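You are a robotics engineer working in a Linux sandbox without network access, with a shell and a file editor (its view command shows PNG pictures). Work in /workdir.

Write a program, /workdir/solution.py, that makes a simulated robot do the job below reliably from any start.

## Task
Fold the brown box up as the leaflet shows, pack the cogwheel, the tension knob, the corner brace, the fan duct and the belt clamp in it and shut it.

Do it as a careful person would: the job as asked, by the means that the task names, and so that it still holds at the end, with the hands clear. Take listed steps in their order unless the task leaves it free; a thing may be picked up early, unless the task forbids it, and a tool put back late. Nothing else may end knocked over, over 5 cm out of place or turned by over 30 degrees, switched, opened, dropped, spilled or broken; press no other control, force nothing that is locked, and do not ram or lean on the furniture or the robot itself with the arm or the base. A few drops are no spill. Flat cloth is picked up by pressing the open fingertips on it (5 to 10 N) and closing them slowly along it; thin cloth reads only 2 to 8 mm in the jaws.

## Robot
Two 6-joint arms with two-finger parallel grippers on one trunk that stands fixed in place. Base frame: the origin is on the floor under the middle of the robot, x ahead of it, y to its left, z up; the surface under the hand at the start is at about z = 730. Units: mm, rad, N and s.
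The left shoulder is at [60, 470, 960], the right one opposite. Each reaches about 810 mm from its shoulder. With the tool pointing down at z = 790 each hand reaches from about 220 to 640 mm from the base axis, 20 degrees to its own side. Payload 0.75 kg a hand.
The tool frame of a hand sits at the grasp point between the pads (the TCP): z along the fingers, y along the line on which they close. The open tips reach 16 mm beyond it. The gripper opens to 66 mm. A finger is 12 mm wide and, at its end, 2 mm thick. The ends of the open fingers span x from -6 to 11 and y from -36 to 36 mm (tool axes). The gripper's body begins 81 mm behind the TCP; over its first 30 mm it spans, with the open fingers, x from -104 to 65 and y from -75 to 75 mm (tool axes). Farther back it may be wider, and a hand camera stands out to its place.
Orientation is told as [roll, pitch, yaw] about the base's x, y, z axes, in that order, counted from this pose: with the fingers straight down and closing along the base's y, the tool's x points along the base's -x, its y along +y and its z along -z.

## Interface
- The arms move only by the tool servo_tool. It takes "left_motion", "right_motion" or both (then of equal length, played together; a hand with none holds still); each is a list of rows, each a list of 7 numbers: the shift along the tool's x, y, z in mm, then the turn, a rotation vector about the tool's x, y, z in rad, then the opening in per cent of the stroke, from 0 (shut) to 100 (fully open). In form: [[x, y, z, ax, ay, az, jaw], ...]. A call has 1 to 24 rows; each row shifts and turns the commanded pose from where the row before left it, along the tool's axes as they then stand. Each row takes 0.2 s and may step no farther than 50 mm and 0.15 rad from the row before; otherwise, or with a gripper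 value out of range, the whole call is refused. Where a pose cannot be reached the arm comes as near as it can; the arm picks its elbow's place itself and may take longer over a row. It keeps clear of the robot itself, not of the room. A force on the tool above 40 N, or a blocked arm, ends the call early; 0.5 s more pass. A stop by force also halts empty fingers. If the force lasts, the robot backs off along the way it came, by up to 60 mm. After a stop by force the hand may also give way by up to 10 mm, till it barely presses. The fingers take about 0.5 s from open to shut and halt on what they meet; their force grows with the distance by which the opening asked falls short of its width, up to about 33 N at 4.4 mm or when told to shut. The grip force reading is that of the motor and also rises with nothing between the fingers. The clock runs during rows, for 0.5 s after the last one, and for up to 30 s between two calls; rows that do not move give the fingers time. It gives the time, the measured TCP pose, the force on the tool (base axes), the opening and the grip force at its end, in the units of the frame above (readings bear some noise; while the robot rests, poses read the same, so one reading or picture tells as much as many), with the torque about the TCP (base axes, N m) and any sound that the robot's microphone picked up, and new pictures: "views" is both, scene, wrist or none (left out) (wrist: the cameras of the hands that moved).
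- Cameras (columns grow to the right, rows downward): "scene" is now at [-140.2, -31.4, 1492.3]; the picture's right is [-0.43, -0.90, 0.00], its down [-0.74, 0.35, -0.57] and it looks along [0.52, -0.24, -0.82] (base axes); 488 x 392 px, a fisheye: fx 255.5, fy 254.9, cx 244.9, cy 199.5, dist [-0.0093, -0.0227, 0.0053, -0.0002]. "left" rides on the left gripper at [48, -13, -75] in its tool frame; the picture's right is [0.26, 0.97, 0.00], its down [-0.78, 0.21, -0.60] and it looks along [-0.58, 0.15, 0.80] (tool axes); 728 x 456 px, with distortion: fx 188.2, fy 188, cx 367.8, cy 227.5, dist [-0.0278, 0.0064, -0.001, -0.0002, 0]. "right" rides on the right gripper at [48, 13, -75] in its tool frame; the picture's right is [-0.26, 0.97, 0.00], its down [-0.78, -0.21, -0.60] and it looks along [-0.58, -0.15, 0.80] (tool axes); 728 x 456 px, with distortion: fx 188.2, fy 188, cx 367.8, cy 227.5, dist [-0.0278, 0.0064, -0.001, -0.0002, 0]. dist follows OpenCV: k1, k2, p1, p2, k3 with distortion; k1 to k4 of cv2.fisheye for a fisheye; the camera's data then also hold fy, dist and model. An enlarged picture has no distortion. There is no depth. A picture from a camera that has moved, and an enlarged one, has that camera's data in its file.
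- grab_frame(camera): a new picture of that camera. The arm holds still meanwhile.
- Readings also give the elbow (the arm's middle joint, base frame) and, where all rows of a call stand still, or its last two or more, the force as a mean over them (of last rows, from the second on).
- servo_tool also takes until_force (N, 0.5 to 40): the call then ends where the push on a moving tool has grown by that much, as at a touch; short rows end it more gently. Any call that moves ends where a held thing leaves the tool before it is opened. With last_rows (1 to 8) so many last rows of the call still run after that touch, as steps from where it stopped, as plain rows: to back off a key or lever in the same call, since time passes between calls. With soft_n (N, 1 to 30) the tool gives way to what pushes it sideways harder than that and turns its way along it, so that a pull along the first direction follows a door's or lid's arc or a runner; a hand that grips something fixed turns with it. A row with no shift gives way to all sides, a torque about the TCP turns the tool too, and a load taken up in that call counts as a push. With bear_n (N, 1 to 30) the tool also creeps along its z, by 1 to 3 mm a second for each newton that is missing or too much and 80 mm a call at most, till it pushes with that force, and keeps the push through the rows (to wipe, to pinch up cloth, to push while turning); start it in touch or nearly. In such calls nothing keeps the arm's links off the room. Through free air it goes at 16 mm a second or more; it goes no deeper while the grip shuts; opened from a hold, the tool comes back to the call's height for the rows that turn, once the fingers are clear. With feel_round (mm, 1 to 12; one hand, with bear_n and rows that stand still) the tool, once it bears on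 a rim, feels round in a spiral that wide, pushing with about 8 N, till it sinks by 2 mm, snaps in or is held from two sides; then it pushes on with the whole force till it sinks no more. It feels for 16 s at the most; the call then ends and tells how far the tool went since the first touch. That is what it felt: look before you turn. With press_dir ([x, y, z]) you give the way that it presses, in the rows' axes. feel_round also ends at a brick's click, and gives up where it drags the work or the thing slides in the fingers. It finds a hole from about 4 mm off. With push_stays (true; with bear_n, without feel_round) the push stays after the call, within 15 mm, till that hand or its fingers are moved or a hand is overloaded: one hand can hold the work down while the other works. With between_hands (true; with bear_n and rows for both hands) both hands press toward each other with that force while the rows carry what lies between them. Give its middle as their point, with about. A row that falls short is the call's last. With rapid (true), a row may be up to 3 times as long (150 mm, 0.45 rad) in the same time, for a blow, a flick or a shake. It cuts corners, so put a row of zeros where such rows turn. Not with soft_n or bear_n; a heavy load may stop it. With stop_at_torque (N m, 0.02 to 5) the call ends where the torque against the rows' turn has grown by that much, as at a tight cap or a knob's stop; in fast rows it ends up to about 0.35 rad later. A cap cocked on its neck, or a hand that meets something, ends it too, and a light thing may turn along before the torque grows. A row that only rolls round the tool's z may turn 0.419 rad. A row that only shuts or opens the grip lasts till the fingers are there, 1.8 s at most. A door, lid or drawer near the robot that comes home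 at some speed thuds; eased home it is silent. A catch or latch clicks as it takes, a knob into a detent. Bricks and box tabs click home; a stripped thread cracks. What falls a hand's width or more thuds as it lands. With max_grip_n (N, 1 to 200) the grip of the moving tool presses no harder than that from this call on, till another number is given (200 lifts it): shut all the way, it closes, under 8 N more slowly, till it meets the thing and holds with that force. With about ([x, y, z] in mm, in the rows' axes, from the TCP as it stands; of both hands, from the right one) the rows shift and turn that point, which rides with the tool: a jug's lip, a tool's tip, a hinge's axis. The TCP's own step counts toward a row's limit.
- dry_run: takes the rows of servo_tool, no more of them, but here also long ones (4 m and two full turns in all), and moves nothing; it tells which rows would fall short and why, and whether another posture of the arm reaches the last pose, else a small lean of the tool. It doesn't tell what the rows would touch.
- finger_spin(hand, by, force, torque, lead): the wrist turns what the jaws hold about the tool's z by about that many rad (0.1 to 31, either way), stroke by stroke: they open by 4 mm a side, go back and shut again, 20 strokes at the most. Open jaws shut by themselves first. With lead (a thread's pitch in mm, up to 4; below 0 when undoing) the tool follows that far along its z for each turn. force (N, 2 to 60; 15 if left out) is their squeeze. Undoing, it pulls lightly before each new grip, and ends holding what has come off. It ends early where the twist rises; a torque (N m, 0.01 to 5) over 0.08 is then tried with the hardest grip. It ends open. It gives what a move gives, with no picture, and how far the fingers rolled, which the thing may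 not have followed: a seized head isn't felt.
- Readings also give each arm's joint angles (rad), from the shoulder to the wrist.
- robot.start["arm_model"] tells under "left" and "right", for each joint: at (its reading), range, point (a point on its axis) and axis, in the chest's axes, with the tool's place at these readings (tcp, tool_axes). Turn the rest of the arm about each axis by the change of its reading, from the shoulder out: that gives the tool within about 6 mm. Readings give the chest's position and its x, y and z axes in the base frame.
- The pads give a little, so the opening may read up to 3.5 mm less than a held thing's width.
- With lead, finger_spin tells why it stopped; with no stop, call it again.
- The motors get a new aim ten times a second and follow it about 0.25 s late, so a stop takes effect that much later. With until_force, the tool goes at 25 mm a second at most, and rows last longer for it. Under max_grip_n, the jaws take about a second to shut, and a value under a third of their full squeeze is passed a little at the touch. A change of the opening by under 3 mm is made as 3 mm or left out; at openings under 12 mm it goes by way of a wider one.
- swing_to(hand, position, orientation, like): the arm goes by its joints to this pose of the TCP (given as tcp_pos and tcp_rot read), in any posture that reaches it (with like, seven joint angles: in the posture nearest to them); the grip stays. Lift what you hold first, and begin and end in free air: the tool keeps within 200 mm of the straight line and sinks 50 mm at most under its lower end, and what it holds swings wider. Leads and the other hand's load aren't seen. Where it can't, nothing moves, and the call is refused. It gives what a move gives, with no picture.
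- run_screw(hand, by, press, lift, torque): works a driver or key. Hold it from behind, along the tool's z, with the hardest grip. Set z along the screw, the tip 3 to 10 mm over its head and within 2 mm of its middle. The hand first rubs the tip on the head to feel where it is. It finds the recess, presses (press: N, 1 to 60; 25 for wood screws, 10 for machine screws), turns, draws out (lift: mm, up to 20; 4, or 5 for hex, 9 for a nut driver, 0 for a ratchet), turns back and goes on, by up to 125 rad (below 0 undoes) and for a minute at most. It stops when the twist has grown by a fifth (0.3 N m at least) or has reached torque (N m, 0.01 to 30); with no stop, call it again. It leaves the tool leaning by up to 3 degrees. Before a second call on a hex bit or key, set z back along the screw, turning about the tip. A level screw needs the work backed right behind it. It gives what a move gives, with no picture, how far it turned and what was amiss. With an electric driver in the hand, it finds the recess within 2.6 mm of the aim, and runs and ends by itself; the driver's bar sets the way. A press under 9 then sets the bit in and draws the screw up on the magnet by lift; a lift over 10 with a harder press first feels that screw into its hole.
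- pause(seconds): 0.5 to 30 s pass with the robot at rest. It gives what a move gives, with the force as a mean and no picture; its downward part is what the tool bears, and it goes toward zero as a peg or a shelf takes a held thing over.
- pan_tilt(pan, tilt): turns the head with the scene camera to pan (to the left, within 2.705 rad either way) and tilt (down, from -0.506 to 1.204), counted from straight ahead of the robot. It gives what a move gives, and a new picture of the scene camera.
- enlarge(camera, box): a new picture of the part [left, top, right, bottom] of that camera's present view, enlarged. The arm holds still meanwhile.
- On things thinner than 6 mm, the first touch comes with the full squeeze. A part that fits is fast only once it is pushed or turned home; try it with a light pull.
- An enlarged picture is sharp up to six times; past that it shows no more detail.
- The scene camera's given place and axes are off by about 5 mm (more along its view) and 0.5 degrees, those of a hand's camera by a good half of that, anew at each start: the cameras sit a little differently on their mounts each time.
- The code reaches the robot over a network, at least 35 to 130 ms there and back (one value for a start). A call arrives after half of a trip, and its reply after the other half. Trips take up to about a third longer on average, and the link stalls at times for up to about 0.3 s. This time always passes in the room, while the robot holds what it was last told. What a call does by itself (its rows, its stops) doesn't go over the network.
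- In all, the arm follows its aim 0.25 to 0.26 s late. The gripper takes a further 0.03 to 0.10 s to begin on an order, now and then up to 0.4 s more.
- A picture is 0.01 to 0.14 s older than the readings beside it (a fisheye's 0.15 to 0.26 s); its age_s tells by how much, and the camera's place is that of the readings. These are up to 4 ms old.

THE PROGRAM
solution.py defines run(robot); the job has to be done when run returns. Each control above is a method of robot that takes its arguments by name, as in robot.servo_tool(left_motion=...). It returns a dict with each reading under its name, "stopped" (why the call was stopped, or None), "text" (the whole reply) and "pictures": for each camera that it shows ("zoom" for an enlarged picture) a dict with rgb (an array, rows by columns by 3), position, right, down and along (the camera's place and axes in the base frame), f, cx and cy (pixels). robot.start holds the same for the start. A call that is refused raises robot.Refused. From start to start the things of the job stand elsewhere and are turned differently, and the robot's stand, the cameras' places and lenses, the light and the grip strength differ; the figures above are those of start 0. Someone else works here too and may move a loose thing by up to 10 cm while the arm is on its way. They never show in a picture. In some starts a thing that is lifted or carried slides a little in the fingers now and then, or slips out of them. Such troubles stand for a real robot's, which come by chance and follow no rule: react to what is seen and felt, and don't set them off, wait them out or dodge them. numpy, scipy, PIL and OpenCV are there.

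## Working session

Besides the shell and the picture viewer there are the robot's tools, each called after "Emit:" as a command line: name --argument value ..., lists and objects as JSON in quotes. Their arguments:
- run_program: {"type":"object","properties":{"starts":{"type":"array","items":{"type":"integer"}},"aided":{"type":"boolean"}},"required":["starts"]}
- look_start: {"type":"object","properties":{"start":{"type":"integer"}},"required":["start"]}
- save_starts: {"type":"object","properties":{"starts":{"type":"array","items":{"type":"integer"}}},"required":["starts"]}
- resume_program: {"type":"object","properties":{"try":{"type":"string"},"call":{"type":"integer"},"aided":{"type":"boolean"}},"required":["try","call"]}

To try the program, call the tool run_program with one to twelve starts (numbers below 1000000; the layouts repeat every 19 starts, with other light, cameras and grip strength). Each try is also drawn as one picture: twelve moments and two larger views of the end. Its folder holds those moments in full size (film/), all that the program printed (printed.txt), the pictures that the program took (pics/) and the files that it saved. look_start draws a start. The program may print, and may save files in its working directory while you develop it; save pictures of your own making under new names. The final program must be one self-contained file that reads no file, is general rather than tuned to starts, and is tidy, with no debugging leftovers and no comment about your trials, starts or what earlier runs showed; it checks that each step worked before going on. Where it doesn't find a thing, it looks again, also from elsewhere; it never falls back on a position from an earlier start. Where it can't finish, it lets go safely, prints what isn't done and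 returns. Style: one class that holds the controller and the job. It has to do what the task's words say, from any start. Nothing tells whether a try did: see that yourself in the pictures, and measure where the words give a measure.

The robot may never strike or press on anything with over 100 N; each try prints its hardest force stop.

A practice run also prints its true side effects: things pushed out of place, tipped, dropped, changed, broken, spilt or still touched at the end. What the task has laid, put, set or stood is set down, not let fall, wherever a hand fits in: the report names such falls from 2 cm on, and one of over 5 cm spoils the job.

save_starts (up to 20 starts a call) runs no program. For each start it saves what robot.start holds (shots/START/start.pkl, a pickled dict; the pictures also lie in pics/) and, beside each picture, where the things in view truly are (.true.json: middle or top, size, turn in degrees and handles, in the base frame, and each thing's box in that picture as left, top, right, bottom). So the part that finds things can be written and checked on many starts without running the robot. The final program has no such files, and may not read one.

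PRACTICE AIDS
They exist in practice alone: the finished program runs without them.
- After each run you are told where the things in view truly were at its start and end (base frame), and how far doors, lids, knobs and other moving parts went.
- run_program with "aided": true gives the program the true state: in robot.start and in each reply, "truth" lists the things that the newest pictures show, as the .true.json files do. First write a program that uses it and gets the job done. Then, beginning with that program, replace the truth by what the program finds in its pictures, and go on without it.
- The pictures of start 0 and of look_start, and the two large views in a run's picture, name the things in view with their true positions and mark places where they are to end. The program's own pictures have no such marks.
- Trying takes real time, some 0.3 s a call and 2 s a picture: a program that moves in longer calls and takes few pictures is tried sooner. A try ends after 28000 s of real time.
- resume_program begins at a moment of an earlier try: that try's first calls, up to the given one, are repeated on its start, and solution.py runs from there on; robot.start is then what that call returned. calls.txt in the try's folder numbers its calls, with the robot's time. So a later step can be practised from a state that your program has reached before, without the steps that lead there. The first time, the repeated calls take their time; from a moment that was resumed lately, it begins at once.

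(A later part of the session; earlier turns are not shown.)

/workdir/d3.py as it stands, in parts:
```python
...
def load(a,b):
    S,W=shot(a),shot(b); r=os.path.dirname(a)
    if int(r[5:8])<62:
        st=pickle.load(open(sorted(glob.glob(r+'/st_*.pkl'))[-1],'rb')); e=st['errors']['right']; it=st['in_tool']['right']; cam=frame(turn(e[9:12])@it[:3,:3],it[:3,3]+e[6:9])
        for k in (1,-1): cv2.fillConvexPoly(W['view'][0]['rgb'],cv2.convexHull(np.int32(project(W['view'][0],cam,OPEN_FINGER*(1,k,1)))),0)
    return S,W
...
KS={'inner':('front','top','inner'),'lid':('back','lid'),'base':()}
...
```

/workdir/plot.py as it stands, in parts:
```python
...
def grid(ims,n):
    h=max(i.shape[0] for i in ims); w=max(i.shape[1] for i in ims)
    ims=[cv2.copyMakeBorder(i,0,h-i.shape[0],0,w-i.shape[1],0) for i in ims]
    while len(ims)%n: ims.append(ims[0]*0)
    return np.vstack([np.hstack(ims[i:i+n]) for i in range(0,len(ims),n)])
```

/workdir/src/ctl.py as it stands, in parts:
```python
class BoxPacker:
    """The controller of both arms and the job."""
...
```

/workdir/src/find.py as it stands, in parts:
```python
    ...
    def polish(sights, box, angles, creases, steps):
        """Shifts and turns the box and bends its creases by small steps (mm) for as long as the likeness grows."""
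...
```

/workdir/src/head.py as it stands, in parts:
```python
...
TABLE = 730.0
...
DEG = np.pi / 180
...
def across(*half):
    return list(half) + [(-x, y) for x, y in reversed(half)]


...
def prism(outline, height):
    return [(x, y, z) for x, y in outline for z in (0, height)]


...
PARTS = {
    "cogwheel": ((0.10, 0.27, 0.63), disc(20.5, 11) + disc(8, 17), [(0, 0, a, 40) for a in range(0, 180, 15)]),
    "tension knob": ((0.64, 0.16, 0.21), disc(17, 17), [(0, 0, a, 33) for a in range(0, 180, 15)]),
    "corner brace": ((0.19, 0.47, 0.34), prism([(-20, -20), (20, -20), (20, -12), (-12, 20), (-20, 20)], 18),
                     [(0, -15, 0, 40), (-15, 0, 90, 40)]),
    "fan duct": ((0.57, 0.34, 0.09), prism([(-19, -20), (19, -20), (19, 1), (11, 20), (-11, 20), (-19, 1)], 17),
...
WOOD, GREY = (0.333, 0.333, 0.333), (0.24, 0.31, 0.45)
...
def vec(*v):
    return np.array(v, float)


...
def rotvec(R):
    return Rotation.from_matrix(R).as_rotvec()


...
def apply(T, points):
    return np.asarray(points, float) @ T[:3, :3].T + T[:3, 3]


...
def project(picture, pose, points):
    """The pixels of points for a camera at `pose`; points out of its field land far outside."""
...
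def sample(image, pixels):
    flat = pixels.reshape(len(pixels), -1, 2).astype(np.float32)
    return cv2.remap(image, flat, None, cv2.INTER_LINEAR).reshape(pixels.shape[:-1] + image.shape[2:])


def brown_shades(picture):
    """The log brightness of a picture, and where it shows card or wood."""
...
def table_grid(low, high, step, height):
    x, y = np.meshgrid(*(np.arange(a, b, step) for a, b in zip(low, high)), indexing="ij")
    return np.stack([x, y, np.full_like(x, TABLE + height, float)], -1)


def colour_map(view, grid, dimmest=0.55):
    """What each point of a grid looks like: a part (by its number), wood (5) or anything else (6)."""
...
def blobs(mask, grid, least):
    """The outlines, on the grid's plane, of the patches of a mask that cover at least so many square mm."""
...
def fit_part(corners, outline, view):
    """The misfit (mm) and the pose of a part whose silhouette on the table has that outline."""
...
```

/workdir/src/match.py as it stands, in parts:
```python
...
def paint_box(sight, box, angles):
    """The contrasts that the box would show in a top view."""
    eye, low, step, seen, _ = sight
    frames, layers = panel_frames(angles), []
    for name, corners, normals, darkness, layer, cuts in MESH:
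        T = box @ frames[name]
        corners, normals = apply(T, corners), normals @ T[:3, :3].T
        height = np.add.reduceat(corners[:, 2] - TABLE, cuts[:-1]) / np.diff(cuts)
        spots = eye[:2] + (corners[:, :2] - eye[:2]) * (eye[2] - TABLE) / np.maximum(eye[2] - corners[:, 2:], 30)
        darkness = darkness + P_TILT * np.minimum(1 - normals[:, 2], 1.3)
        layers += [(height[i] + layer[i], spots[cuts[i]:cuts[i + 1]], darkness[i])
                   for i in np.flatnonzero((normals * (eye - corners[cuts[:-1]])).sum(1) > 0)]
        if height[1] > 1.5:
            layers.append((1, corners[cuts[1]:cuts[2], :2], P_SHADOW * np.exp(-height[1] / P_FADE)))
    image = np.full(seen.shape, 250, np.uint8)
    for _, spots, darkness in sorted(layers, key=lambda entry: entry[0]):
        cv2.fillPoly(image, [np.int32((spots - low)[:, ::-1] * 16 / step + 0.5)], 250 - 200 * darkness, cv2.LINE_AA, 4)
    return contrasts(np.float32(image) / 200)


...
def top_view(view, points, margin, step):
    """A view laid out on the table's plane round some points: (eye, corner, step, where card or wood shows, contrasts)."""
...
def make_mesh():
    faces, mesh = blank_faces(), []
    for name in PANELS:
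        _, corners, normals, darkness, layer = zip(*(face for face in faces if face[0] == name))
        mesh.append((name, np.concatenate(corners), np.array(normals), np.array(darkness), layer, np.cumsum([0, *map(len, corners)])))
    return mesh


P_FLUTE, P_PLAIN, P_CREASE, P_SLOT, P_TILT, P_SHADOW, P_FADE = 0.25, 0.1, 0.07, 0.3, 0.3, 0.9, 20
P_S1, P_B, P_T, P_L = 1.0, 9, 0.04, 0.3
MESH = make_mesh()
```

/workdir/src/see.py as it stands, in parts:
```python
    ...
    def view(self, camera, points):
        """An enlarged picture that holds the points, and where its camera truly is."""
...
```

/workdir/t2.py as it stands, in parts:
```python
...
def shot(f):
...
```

View /workdir/v/a.png

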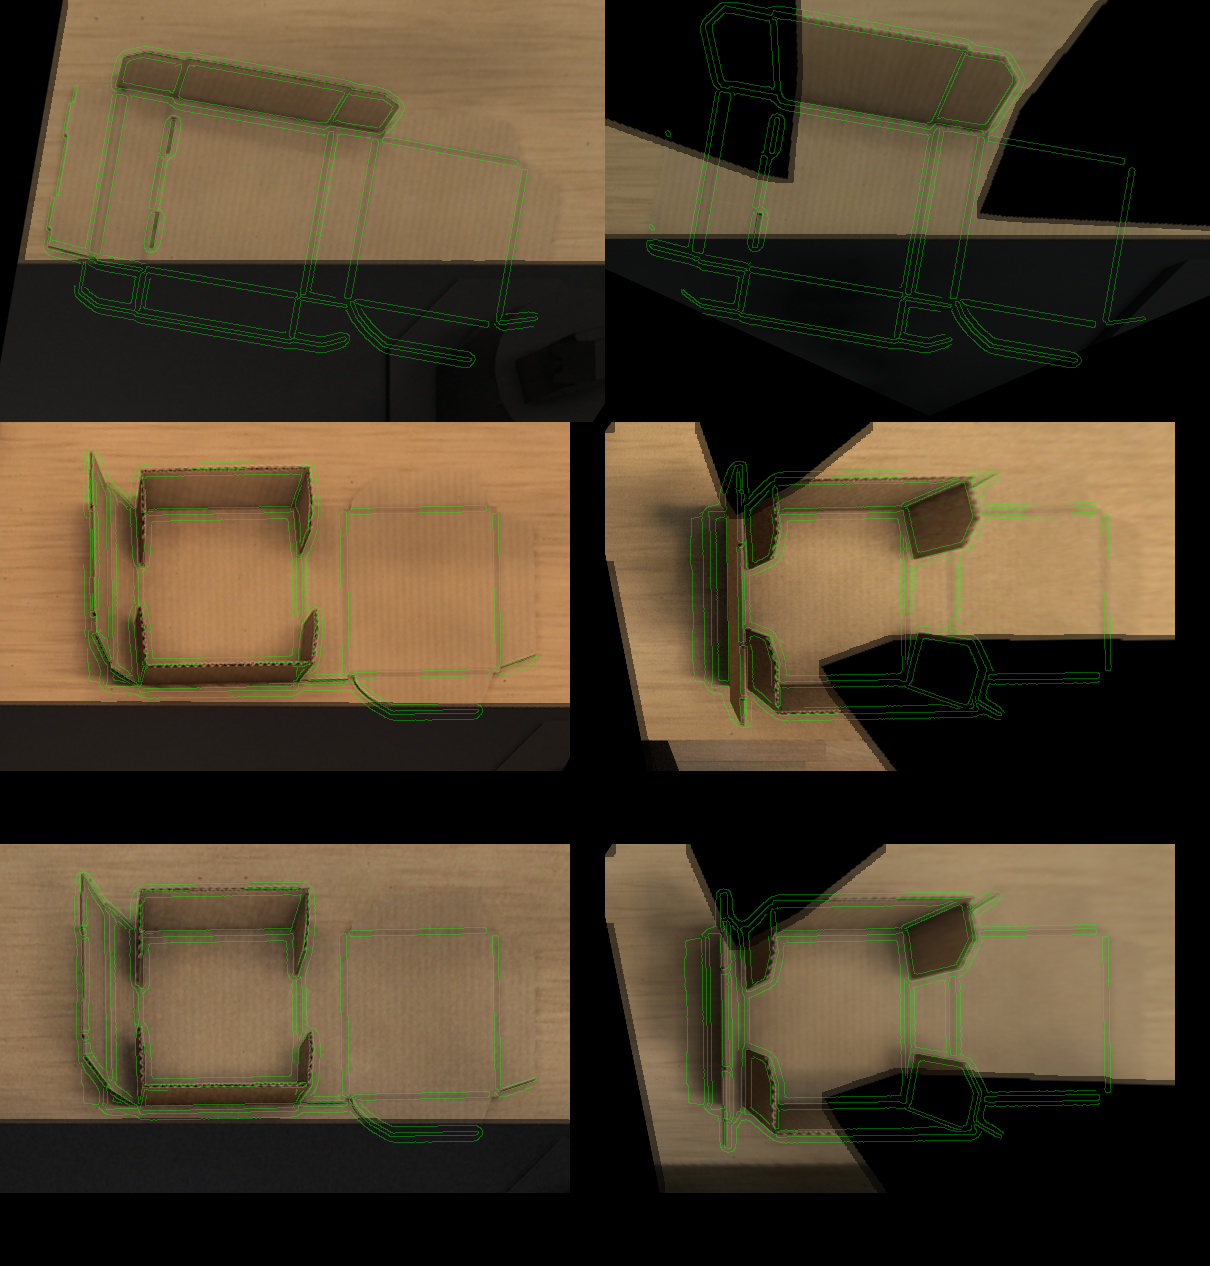

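```bash
cd /workdir; python3 - <<'E'
def sub(f,a,b):
    s=open(f).read(); assert a in s,(f,a); open(f,'w').write(s.replace(a,b))
sub('src/match.py','''        corners, normals = apply(T, corners), normals @ T[:3, :3].T
''','''        corners, normals = apply(T, flat), normals @ T[:3, :3].T
        corners[:, 2] = np.maximum(corners[:, 2], TABLE + flat[:, 2])
''')
sub('src/match.py','for name, corners, normals, darkness, layer, cuts in MESH','for name, flat, normals, darkness, layer, cuts in MESH')
sub('src/match.py','if height[1] > 1.5:','if 1.5 < height[1] < P_HI:')
sub('src/match.py','P_S1, P_B,','P_HI=18\nP_S1, P_B,')
E
cat > d7.py <<'E'
import d3,sys,pickle,time,numpy as np
from d3 import *
from multiprocessing import Pool
R=pickle.load(open('R.pkl','rb')); sel=[]
for n,k in (('side+',9),('side-',11),('front ear+',10),('front ear-',10),('back ear+',8),('back ear-',8),('inner',7),('flap',1),('wing+',1),('wing-',1),('base',5),('lid',2)):
    sel+=[r for r in R if r['name']==n and r['q'][1]>.6 and not (n=='side-' and abs(r['est']-r['true']).max()>6) and r['id']!='061/1/0741'][::k]
DATA=[load(*r['ab']) for r in sel]
def one(a):
    i,par=a; d3.__dict__.update(par); d3.MESH=d3.make_mesh(); S,W=DATA[i]; n=S['name']; ks=KS.get(n,(n,))
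    pts=apply(W['tbox'],prism(across((135,-315),(135,180)),0)); ss=[d3.top_view(d['view'],pts,30,1.) for d in (S,W)]
    _,B,A=d3.BoxPacker.polish(ss,W['tbox'],W['tang'],ks,(1,.5)); E=np.linalg.inv(W['tbox'])@B
    e=[(A[k]-W['tang'][k])/DEG for k in ks] or [0]
    q=[]
    for s in ss: p=d3.paint_box(s,B,A); q.append(np.vdot(p,s[4])/np.sqrt(np.vdot(p,p*s[3])*np.vdot(s[4],s[4])))
    return [*E[:2,3],rotvec(E[:3,:3])[2]/DEG,e[0],sum(e[1:]),np.mean(q)]
def ev(p,par):
    E=np.array(p.map(one,[(i,par) for i in range(len(DATA))],4)); rms=np.sqrt((E[:,:5]**2).mean(0))
    return rms@[1,1,1,.4,.15]-8*E[:,5].mean(),E
if __name__=='__main__':
    par={k:v for k,v in d3.__dict__.items() if k.startswith('P_')}; np.set_printoptions(precision=2)
    with Pool(2) as p:
        best,E=ev(p,par); print(len(DATA),best,E.mean(0),E.std(0),flush=True); t=time.time()
        for k,opts in [('P_FLUTE',(.1,.4)),('P_TILT',(.2,.45)),('P_SHADOW',(.4,)),('P_FADE',(10,)),('P_HI',(12,30)),('P_PLAIN',(0,.25)),('P_CREASE',(.05,.11)),('P_SLOT',(.12,)),('P_T',(.025,.08)),('P_B',(7,13)),('P_L',(.15,.45)),('P_S1',(1.4,))]:
            for v in opts:
                c,E=ev(p,{**par,k:v}); print(k,v,round(c,2),E.mean(0),E.std(0),flush=True)
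                if c<best-.02: best,par=c,{**par,k:v}; break
    print(par)
E
export OMP_NUM_THREADS=1 OPENBLAS_NUM_THREADS=1; time python3 d7.py
```

```text
58 -0.5665560405517929 [ 0.88 -0.13 -0.09  0.15  0.62  0.5 ] [0.62 0.69 0.31 2.52 2.21 0.06]
P_FLUTE 0.1 0.11 [ 1.25 -0.21 -0.15  0.51  0.43  0.47] [0.76 0.59 0.32 2.56 2.27 0.06]
P_FLUTE 0.4 -0.53 [ 0.81 -0.14 -0.07  0.09  0.67  0.49] [0.54 0.71 0.31 2.36 2.76 0.07]
P_TILT 0.2 -0.56 [ 0.81 -0.17 -0.08  0.19  0.57  0.49] [0.58 0.69 0.3  2.42 2.48 0.06]
P_TILT 0.45 -0.45 [ 0.98 -0.13 -0.11 -0.07  0.83  0.49] [0.68 0.65 0.31 2.24 2.72 0.06]
P_SHADOW 0.4 -0.53 [ 0.89 -0.12 -0.1  -0.46  0.78  0.5 ] [0.64 0.67 0.32 2.24 2.89 0.06]
P_FADE 10 -0.62 [ 0.88 -0.13 -0.08 -0.32  0.71  0.5 ] [0.61 0.68 0.31 2.24 2.49 0.06]
P_HI 12 -0.66 [ 0.89 -0.12 -0.08 -0.38  0.23  0.5 ] [0.63 0.65 0.32 2.27 2.12 0.07]
P_PLAIN 0 -0.65 [ 0.86 -0.13 -0.08 -0.3   0.32  0.5 ] [0.64 0.67 0.31 2.46 1.7  0.07]
P_PLAIN 0.25 -0.71 [ 0.89 -0.11 -0.08 -0.48  0.23  0.5 ] [0.63 0.68 0.31 2.2  1.92 0.07]
P_CREASE 0.05 -0.66 [ 0.9  -0.1  -0.09 -0.42  0.23  0.5 ] [0.66 0.69 0.31 2.24 1.92 0.07]
P_CREASE 0.11 -0.58 [ 0.95 -0.13 -0.1  -0.4   0.34  0.5 ] [0.63 0.65 0.31 2.2  2.43 0.06]
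P_SLOT 0.12 -0.7 [ 0.89 -0.1  -0.08 -0.49  0.24  0.5 ] [0.63 0.67 0.31 2.21 1.92 0.07]
P_T 0.025 -0.5 [ 0.9  -0.15 -0.11 -0.41  0.29  0.47] [0.62 0.66 0.32 2.17 2.05 0.06]
P_T 0.08 -0.94 [ 0.9  -0.08 -0.09 -0.52  0.24  0.53] [0.63 0.74 0.32 2.18 1.77 0.07]
P_B 7 -0.67 [ 0.92 -0.1  -0.09 -0.41  0.25  0.5 ] [0.64 0.73 0.3  2.12 1.86 0.07]
P_B 13 -1.18 [ 0.87 -0.05 -0.1  -0.23  0.79  0.57] [0.65 0.76 0.3  1.83 2.94 0.07]
P_L 0.15 -1.14 [ 0.88 -0.04 -0.09 -0.22  0.75  0.57] [0.64 0.77 0.32 1.91 2.81 0.07]
P_L 0.45 -1.13 [ 0.88 -0.05 -0.1  -0.43  0.83  0.57] [0.65 0.71 0.3  1.98 3.06 0.07]
P_S1 1.4 -1.44 [ 0.88  0.03 -0.09 -0.17  0.78  0.6 ] [0.61 0.72 0.32 1.75 3.21 0.08]
{'P_FLUTE': 0.25, 'P_PLAIN': 0.25, 'P_CREASE': 0.07, 'P_SLOT': 0.3, 'P_TILT': 0.3, 'P_SHADOW': 0.9, 'P_FADE': 10, 'P_HI': 12, 'P_S1': 1.4, 'P_B': 13, 'P_T': 0.08, 'P_L': 0.3}
real	3m19.395s
user	6m13.092s
sys	0m18.139s
```

```bash
cd /workdir; cat > d8.py <<'E'
from d3 import *
ims=[]
for f in ['061_start1/p0670_P','061_start1/p0685_P']:
    d=shot(glob.glob('runs/'+f+'*.pkl')[0]); c=np.array(d['truth']['fan duct']['centre'][:2]); g=table_grid(c-70,c+70,.4,0); col=colour_map(d['view'],g)
    pal=np.uint8([(255,0,0),(0,0,255),(0,255,0),(0,128,255),(0,255,255),(128,128,128),(0,0,0)])
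    ims+=[sample(d['view'][0]['rgb'],project(*d['view'],g))[:,:,::-1],pal[col]]
    print([ (round(fit_part(np.array(PARTS['fan duct'][1]),o,d['view'])[0],1)) for o in blobs(col==3,g,300)])
cv2.imwrite('v/a.png',grid(ims,4))
E
python3 d8.py
```

```text
[np.float64(7.2)]
[np.float64(0.8)]
```

View /workdir/v/a.png

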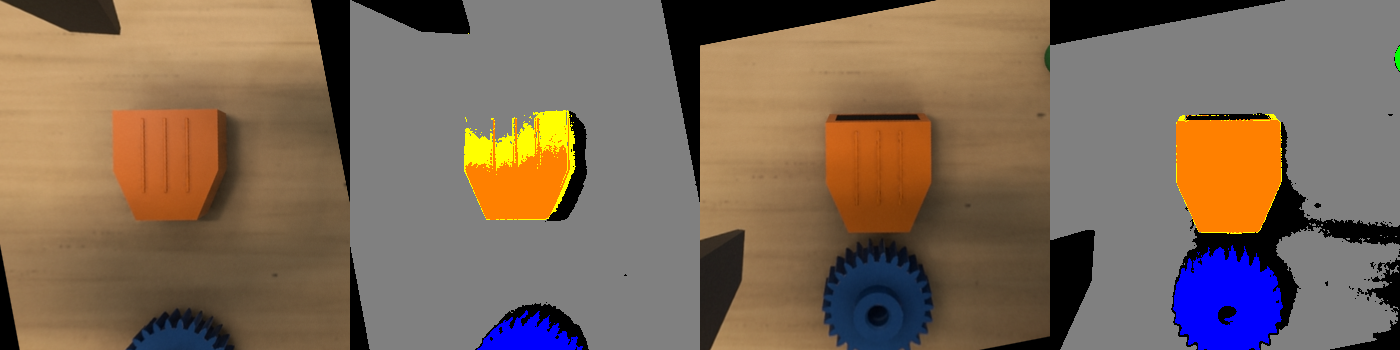

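```bash
cd /workdir; cat > d8.py <<'E'
import d3
from d3 import *
old=colour_map
def new(view, grid, dimmest=0.55):
    picture = view[0]
    wood = np.median(picture["rgb"][brown_shades(picture)[1] > 0], axis=0)
    rgb = sample(np.float32(picture["rgb"] / wood), project(*view, grid))
    shares, light = rgb / (rgb.sum(2, keepdims=True) + 1e-6), rgb.mean(2)
    def distance(colour): return ((shares - np.float32(colour)) ** 2).sum(2)
    distances = [np.minimum(distance(c), distance(vec(*c) * (1-MIX) + vec(*GREY) * MIX) + (light < LI)) for c, _, _ in PARTS.values()]
    nearest = np.argmin(distances + [distance(WOOD), distance(GREY)], axis=0)
    return np.where(light > np.where(nearest == 5, dimmest, 0.17), nearest, 6)
D=[]
for f in sorted(glob.glob('runs/0[56]*/p0*_P_*.pkl'))+sorted(glob.glob('runs/0[56]*/p0*_V.pkl'))[::4]:
    d=shot(f)
    for n in ([d['name']] if '_P_' in f else PARTS):
        if n in d['fresh']: D.append((f,d,n))
for tag,fn,MIX,LI in (('old',old,0,0),('new',new,.35,.6),('new',new,.25,.6)):
    out={}
    for f,d,n in D:
        c=np.array(d['truth'][n]['centre'][:2])+d['off']; g=table_grid(c-70,c+70,.5 if '_P_' in f else 1.,0); col=fn(d['view'],g)
        fits=[fit_part(np.array(PARTS[n][1]),o,d['view']) for o in blobs(col==list(PARTS).index(n),g,300)]
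        m,T=min(fits,key=lambda f:f[0]) if fits else (9,np.eye(4))
        out.setdefault(('P' if '_P_' in f else 'V',n),[]).append((m,np.linalg.norm(T[:2,3]-c)))
    print(tag,MIX); 
    for k,v in sorted(out.items()): v=np.array(v); print('  ',k,len(v),np.median(v,0),v.max(0),end='')
    print()
E
python3 d8.py
```

```text
old 0
   ('P', 'belt clamp') 2 [0.7 0.8] [0.8 1.1]   ('P', 'cogwheel') 5 [1.  1.1] [1.1 2.6]   ('P', 'corner brace') 6 [0.7 1.4] [0.9 2.2]   ('P', 'fan duct') 6 [0.8 1.5] [7.2 6.9]   ('P', 'tension knob') 8 [0.9 1.7] [1.1 2.7]   ('V', 'belt clamp') 40 [1. 2.] [1.4 3.6]   ('V', 'cogwheel') 40 [1.2 3. ] [1.6 5.2]   ('V', 'corner brace') 40 [0.8 3.5] [2.2 7.1]   ('V', 'fan duct') 40 [0.9 2.4] [1.9 6.6]   ('V', 'tension knob') 40 [0.8 3.1] [0.9 5.2]
new 0.35
   ('P', 'belt clamp') 2 [0.4 0.8] [0.5 1. ]   ('P', 'cogwheel') 5 [1. 1.] [1.1 2.6]   ('P', 'corner brace') 6 [0.6 1.4] [0.8 2.2]   ('P', 'fan duct') 6 [0.4 0.9] [0.9 1.9]   ('P', 'tension knob') 8 [0.8 1.7] [1.  2.7]   ('V', 'belt clamp') 40 [2.4 2.9] [2.8 5.2]   ('V', 'cogwheel') 40 [1.1 3.3] [1.3 5.4]   ('V', 'corner brace') 40 [0.9 3.8] [2.  7.4]   ('V', 'fan duct') 40 [1.6 3.7] [1.9 8.2]   ('V', 'tension knob') 40 [1.  3.6] [1.1 5.6]
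new 0.25
   ('P', 'belt clamp') 2 [0.5 0.8] [0.6 1. ]   ('P', 'cogwheel') 5 [1.  1.1] [1.1 2.6]   ('P', 'corner brace') 6 [0.6 1.5] [0.8 2.2]   ('P', 'fan duct') 6 [0.4 0.9] [1.  1.9]   ('P', 'tension knob') 8 [0.8 1.7] [1.1 2.7]   ('V', 'belt clamp') 40 [1.9 2.9] [2.3 5. ]   ('V', 'cogwheel') 40 [1.1 3.2] [1.4 5.3]   ('V', 'corner brace') 40 [0.8 3.7] [2.1 7.3]   ('V', 'fan duct') 40 [1.3 3.3] [1.6 7.6]   ('V', 'tension knob') 40 [0.9 3.4] [1.  5.4]
```

```bash
cd /workdir && ls && wc -l src/*.py && cat mk2.sh
```

```text
R.pkl
__pycache__
a1.py
a10.py
a11.py
a12.py
a13.py
a2.py
a3.py
a4.py
a5.py
a6.py
a7.py
a8.py
a9.py
b1.py
c1.py
c2.py
c3.py
c4.py
calfit.pkl
d1.py
d2.py
d3.py
d4.py
d5.py
d6.py
d7.py
d8.py
lay.py
lg
mk.sh
mk2.sh
mock0.py
mock1.py
old
pics
plot.py
pr
runs
sheet.py
shots
solution.py
src
start0
t2.py
tools.py
v
vw.py
    53 src/base.py
   201 src/ctl.py
    67 src/dev.py
    85 src/dev2.py
    28 src/e1.py
    40 src/e2.py
    52 src/find.py
    53 src/fit0.py
   151 src/fold.py
   321 src/head.py
    86 src/job.py
    20 src/lev.py
    47 src/lid.py
    26 src/look.py
    77 src/match.py
   172 src/parts.py
   113 src/roll.py
   184 src/see.py
    33 src/vis.py
    19 src/x1.py
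     9 src/x10.py
     5 src/x11.py
     9 src/x12.py
     8 src/x13.py
    35 src/x14.py
    17 src/x15.py
    12 src/x16.py
    33 src/x17.py
     5 src/x18.py
    14 src/x19.py
    21 src/x2.py
     8 src/x20.py
     3 src/x21.py
     4 src/x22.py
     7 src/x23.py
     4 src/x24.py
    23 src/x3.py
    21 src/x4.py
    18 src/x5.py
    28 src/x6.py
    17 src/x7.py
     7 src/x8.py
     8 src/x9.py
    33 src/y1.py
  2177 total
#!/bin/bash
# usage: mk2.sh SECONDS xN.py
./mk.sh $1 head.py ctl.py see.py look.py parts.py fold.py roll.py lid.py job.py dev2.py $2
```

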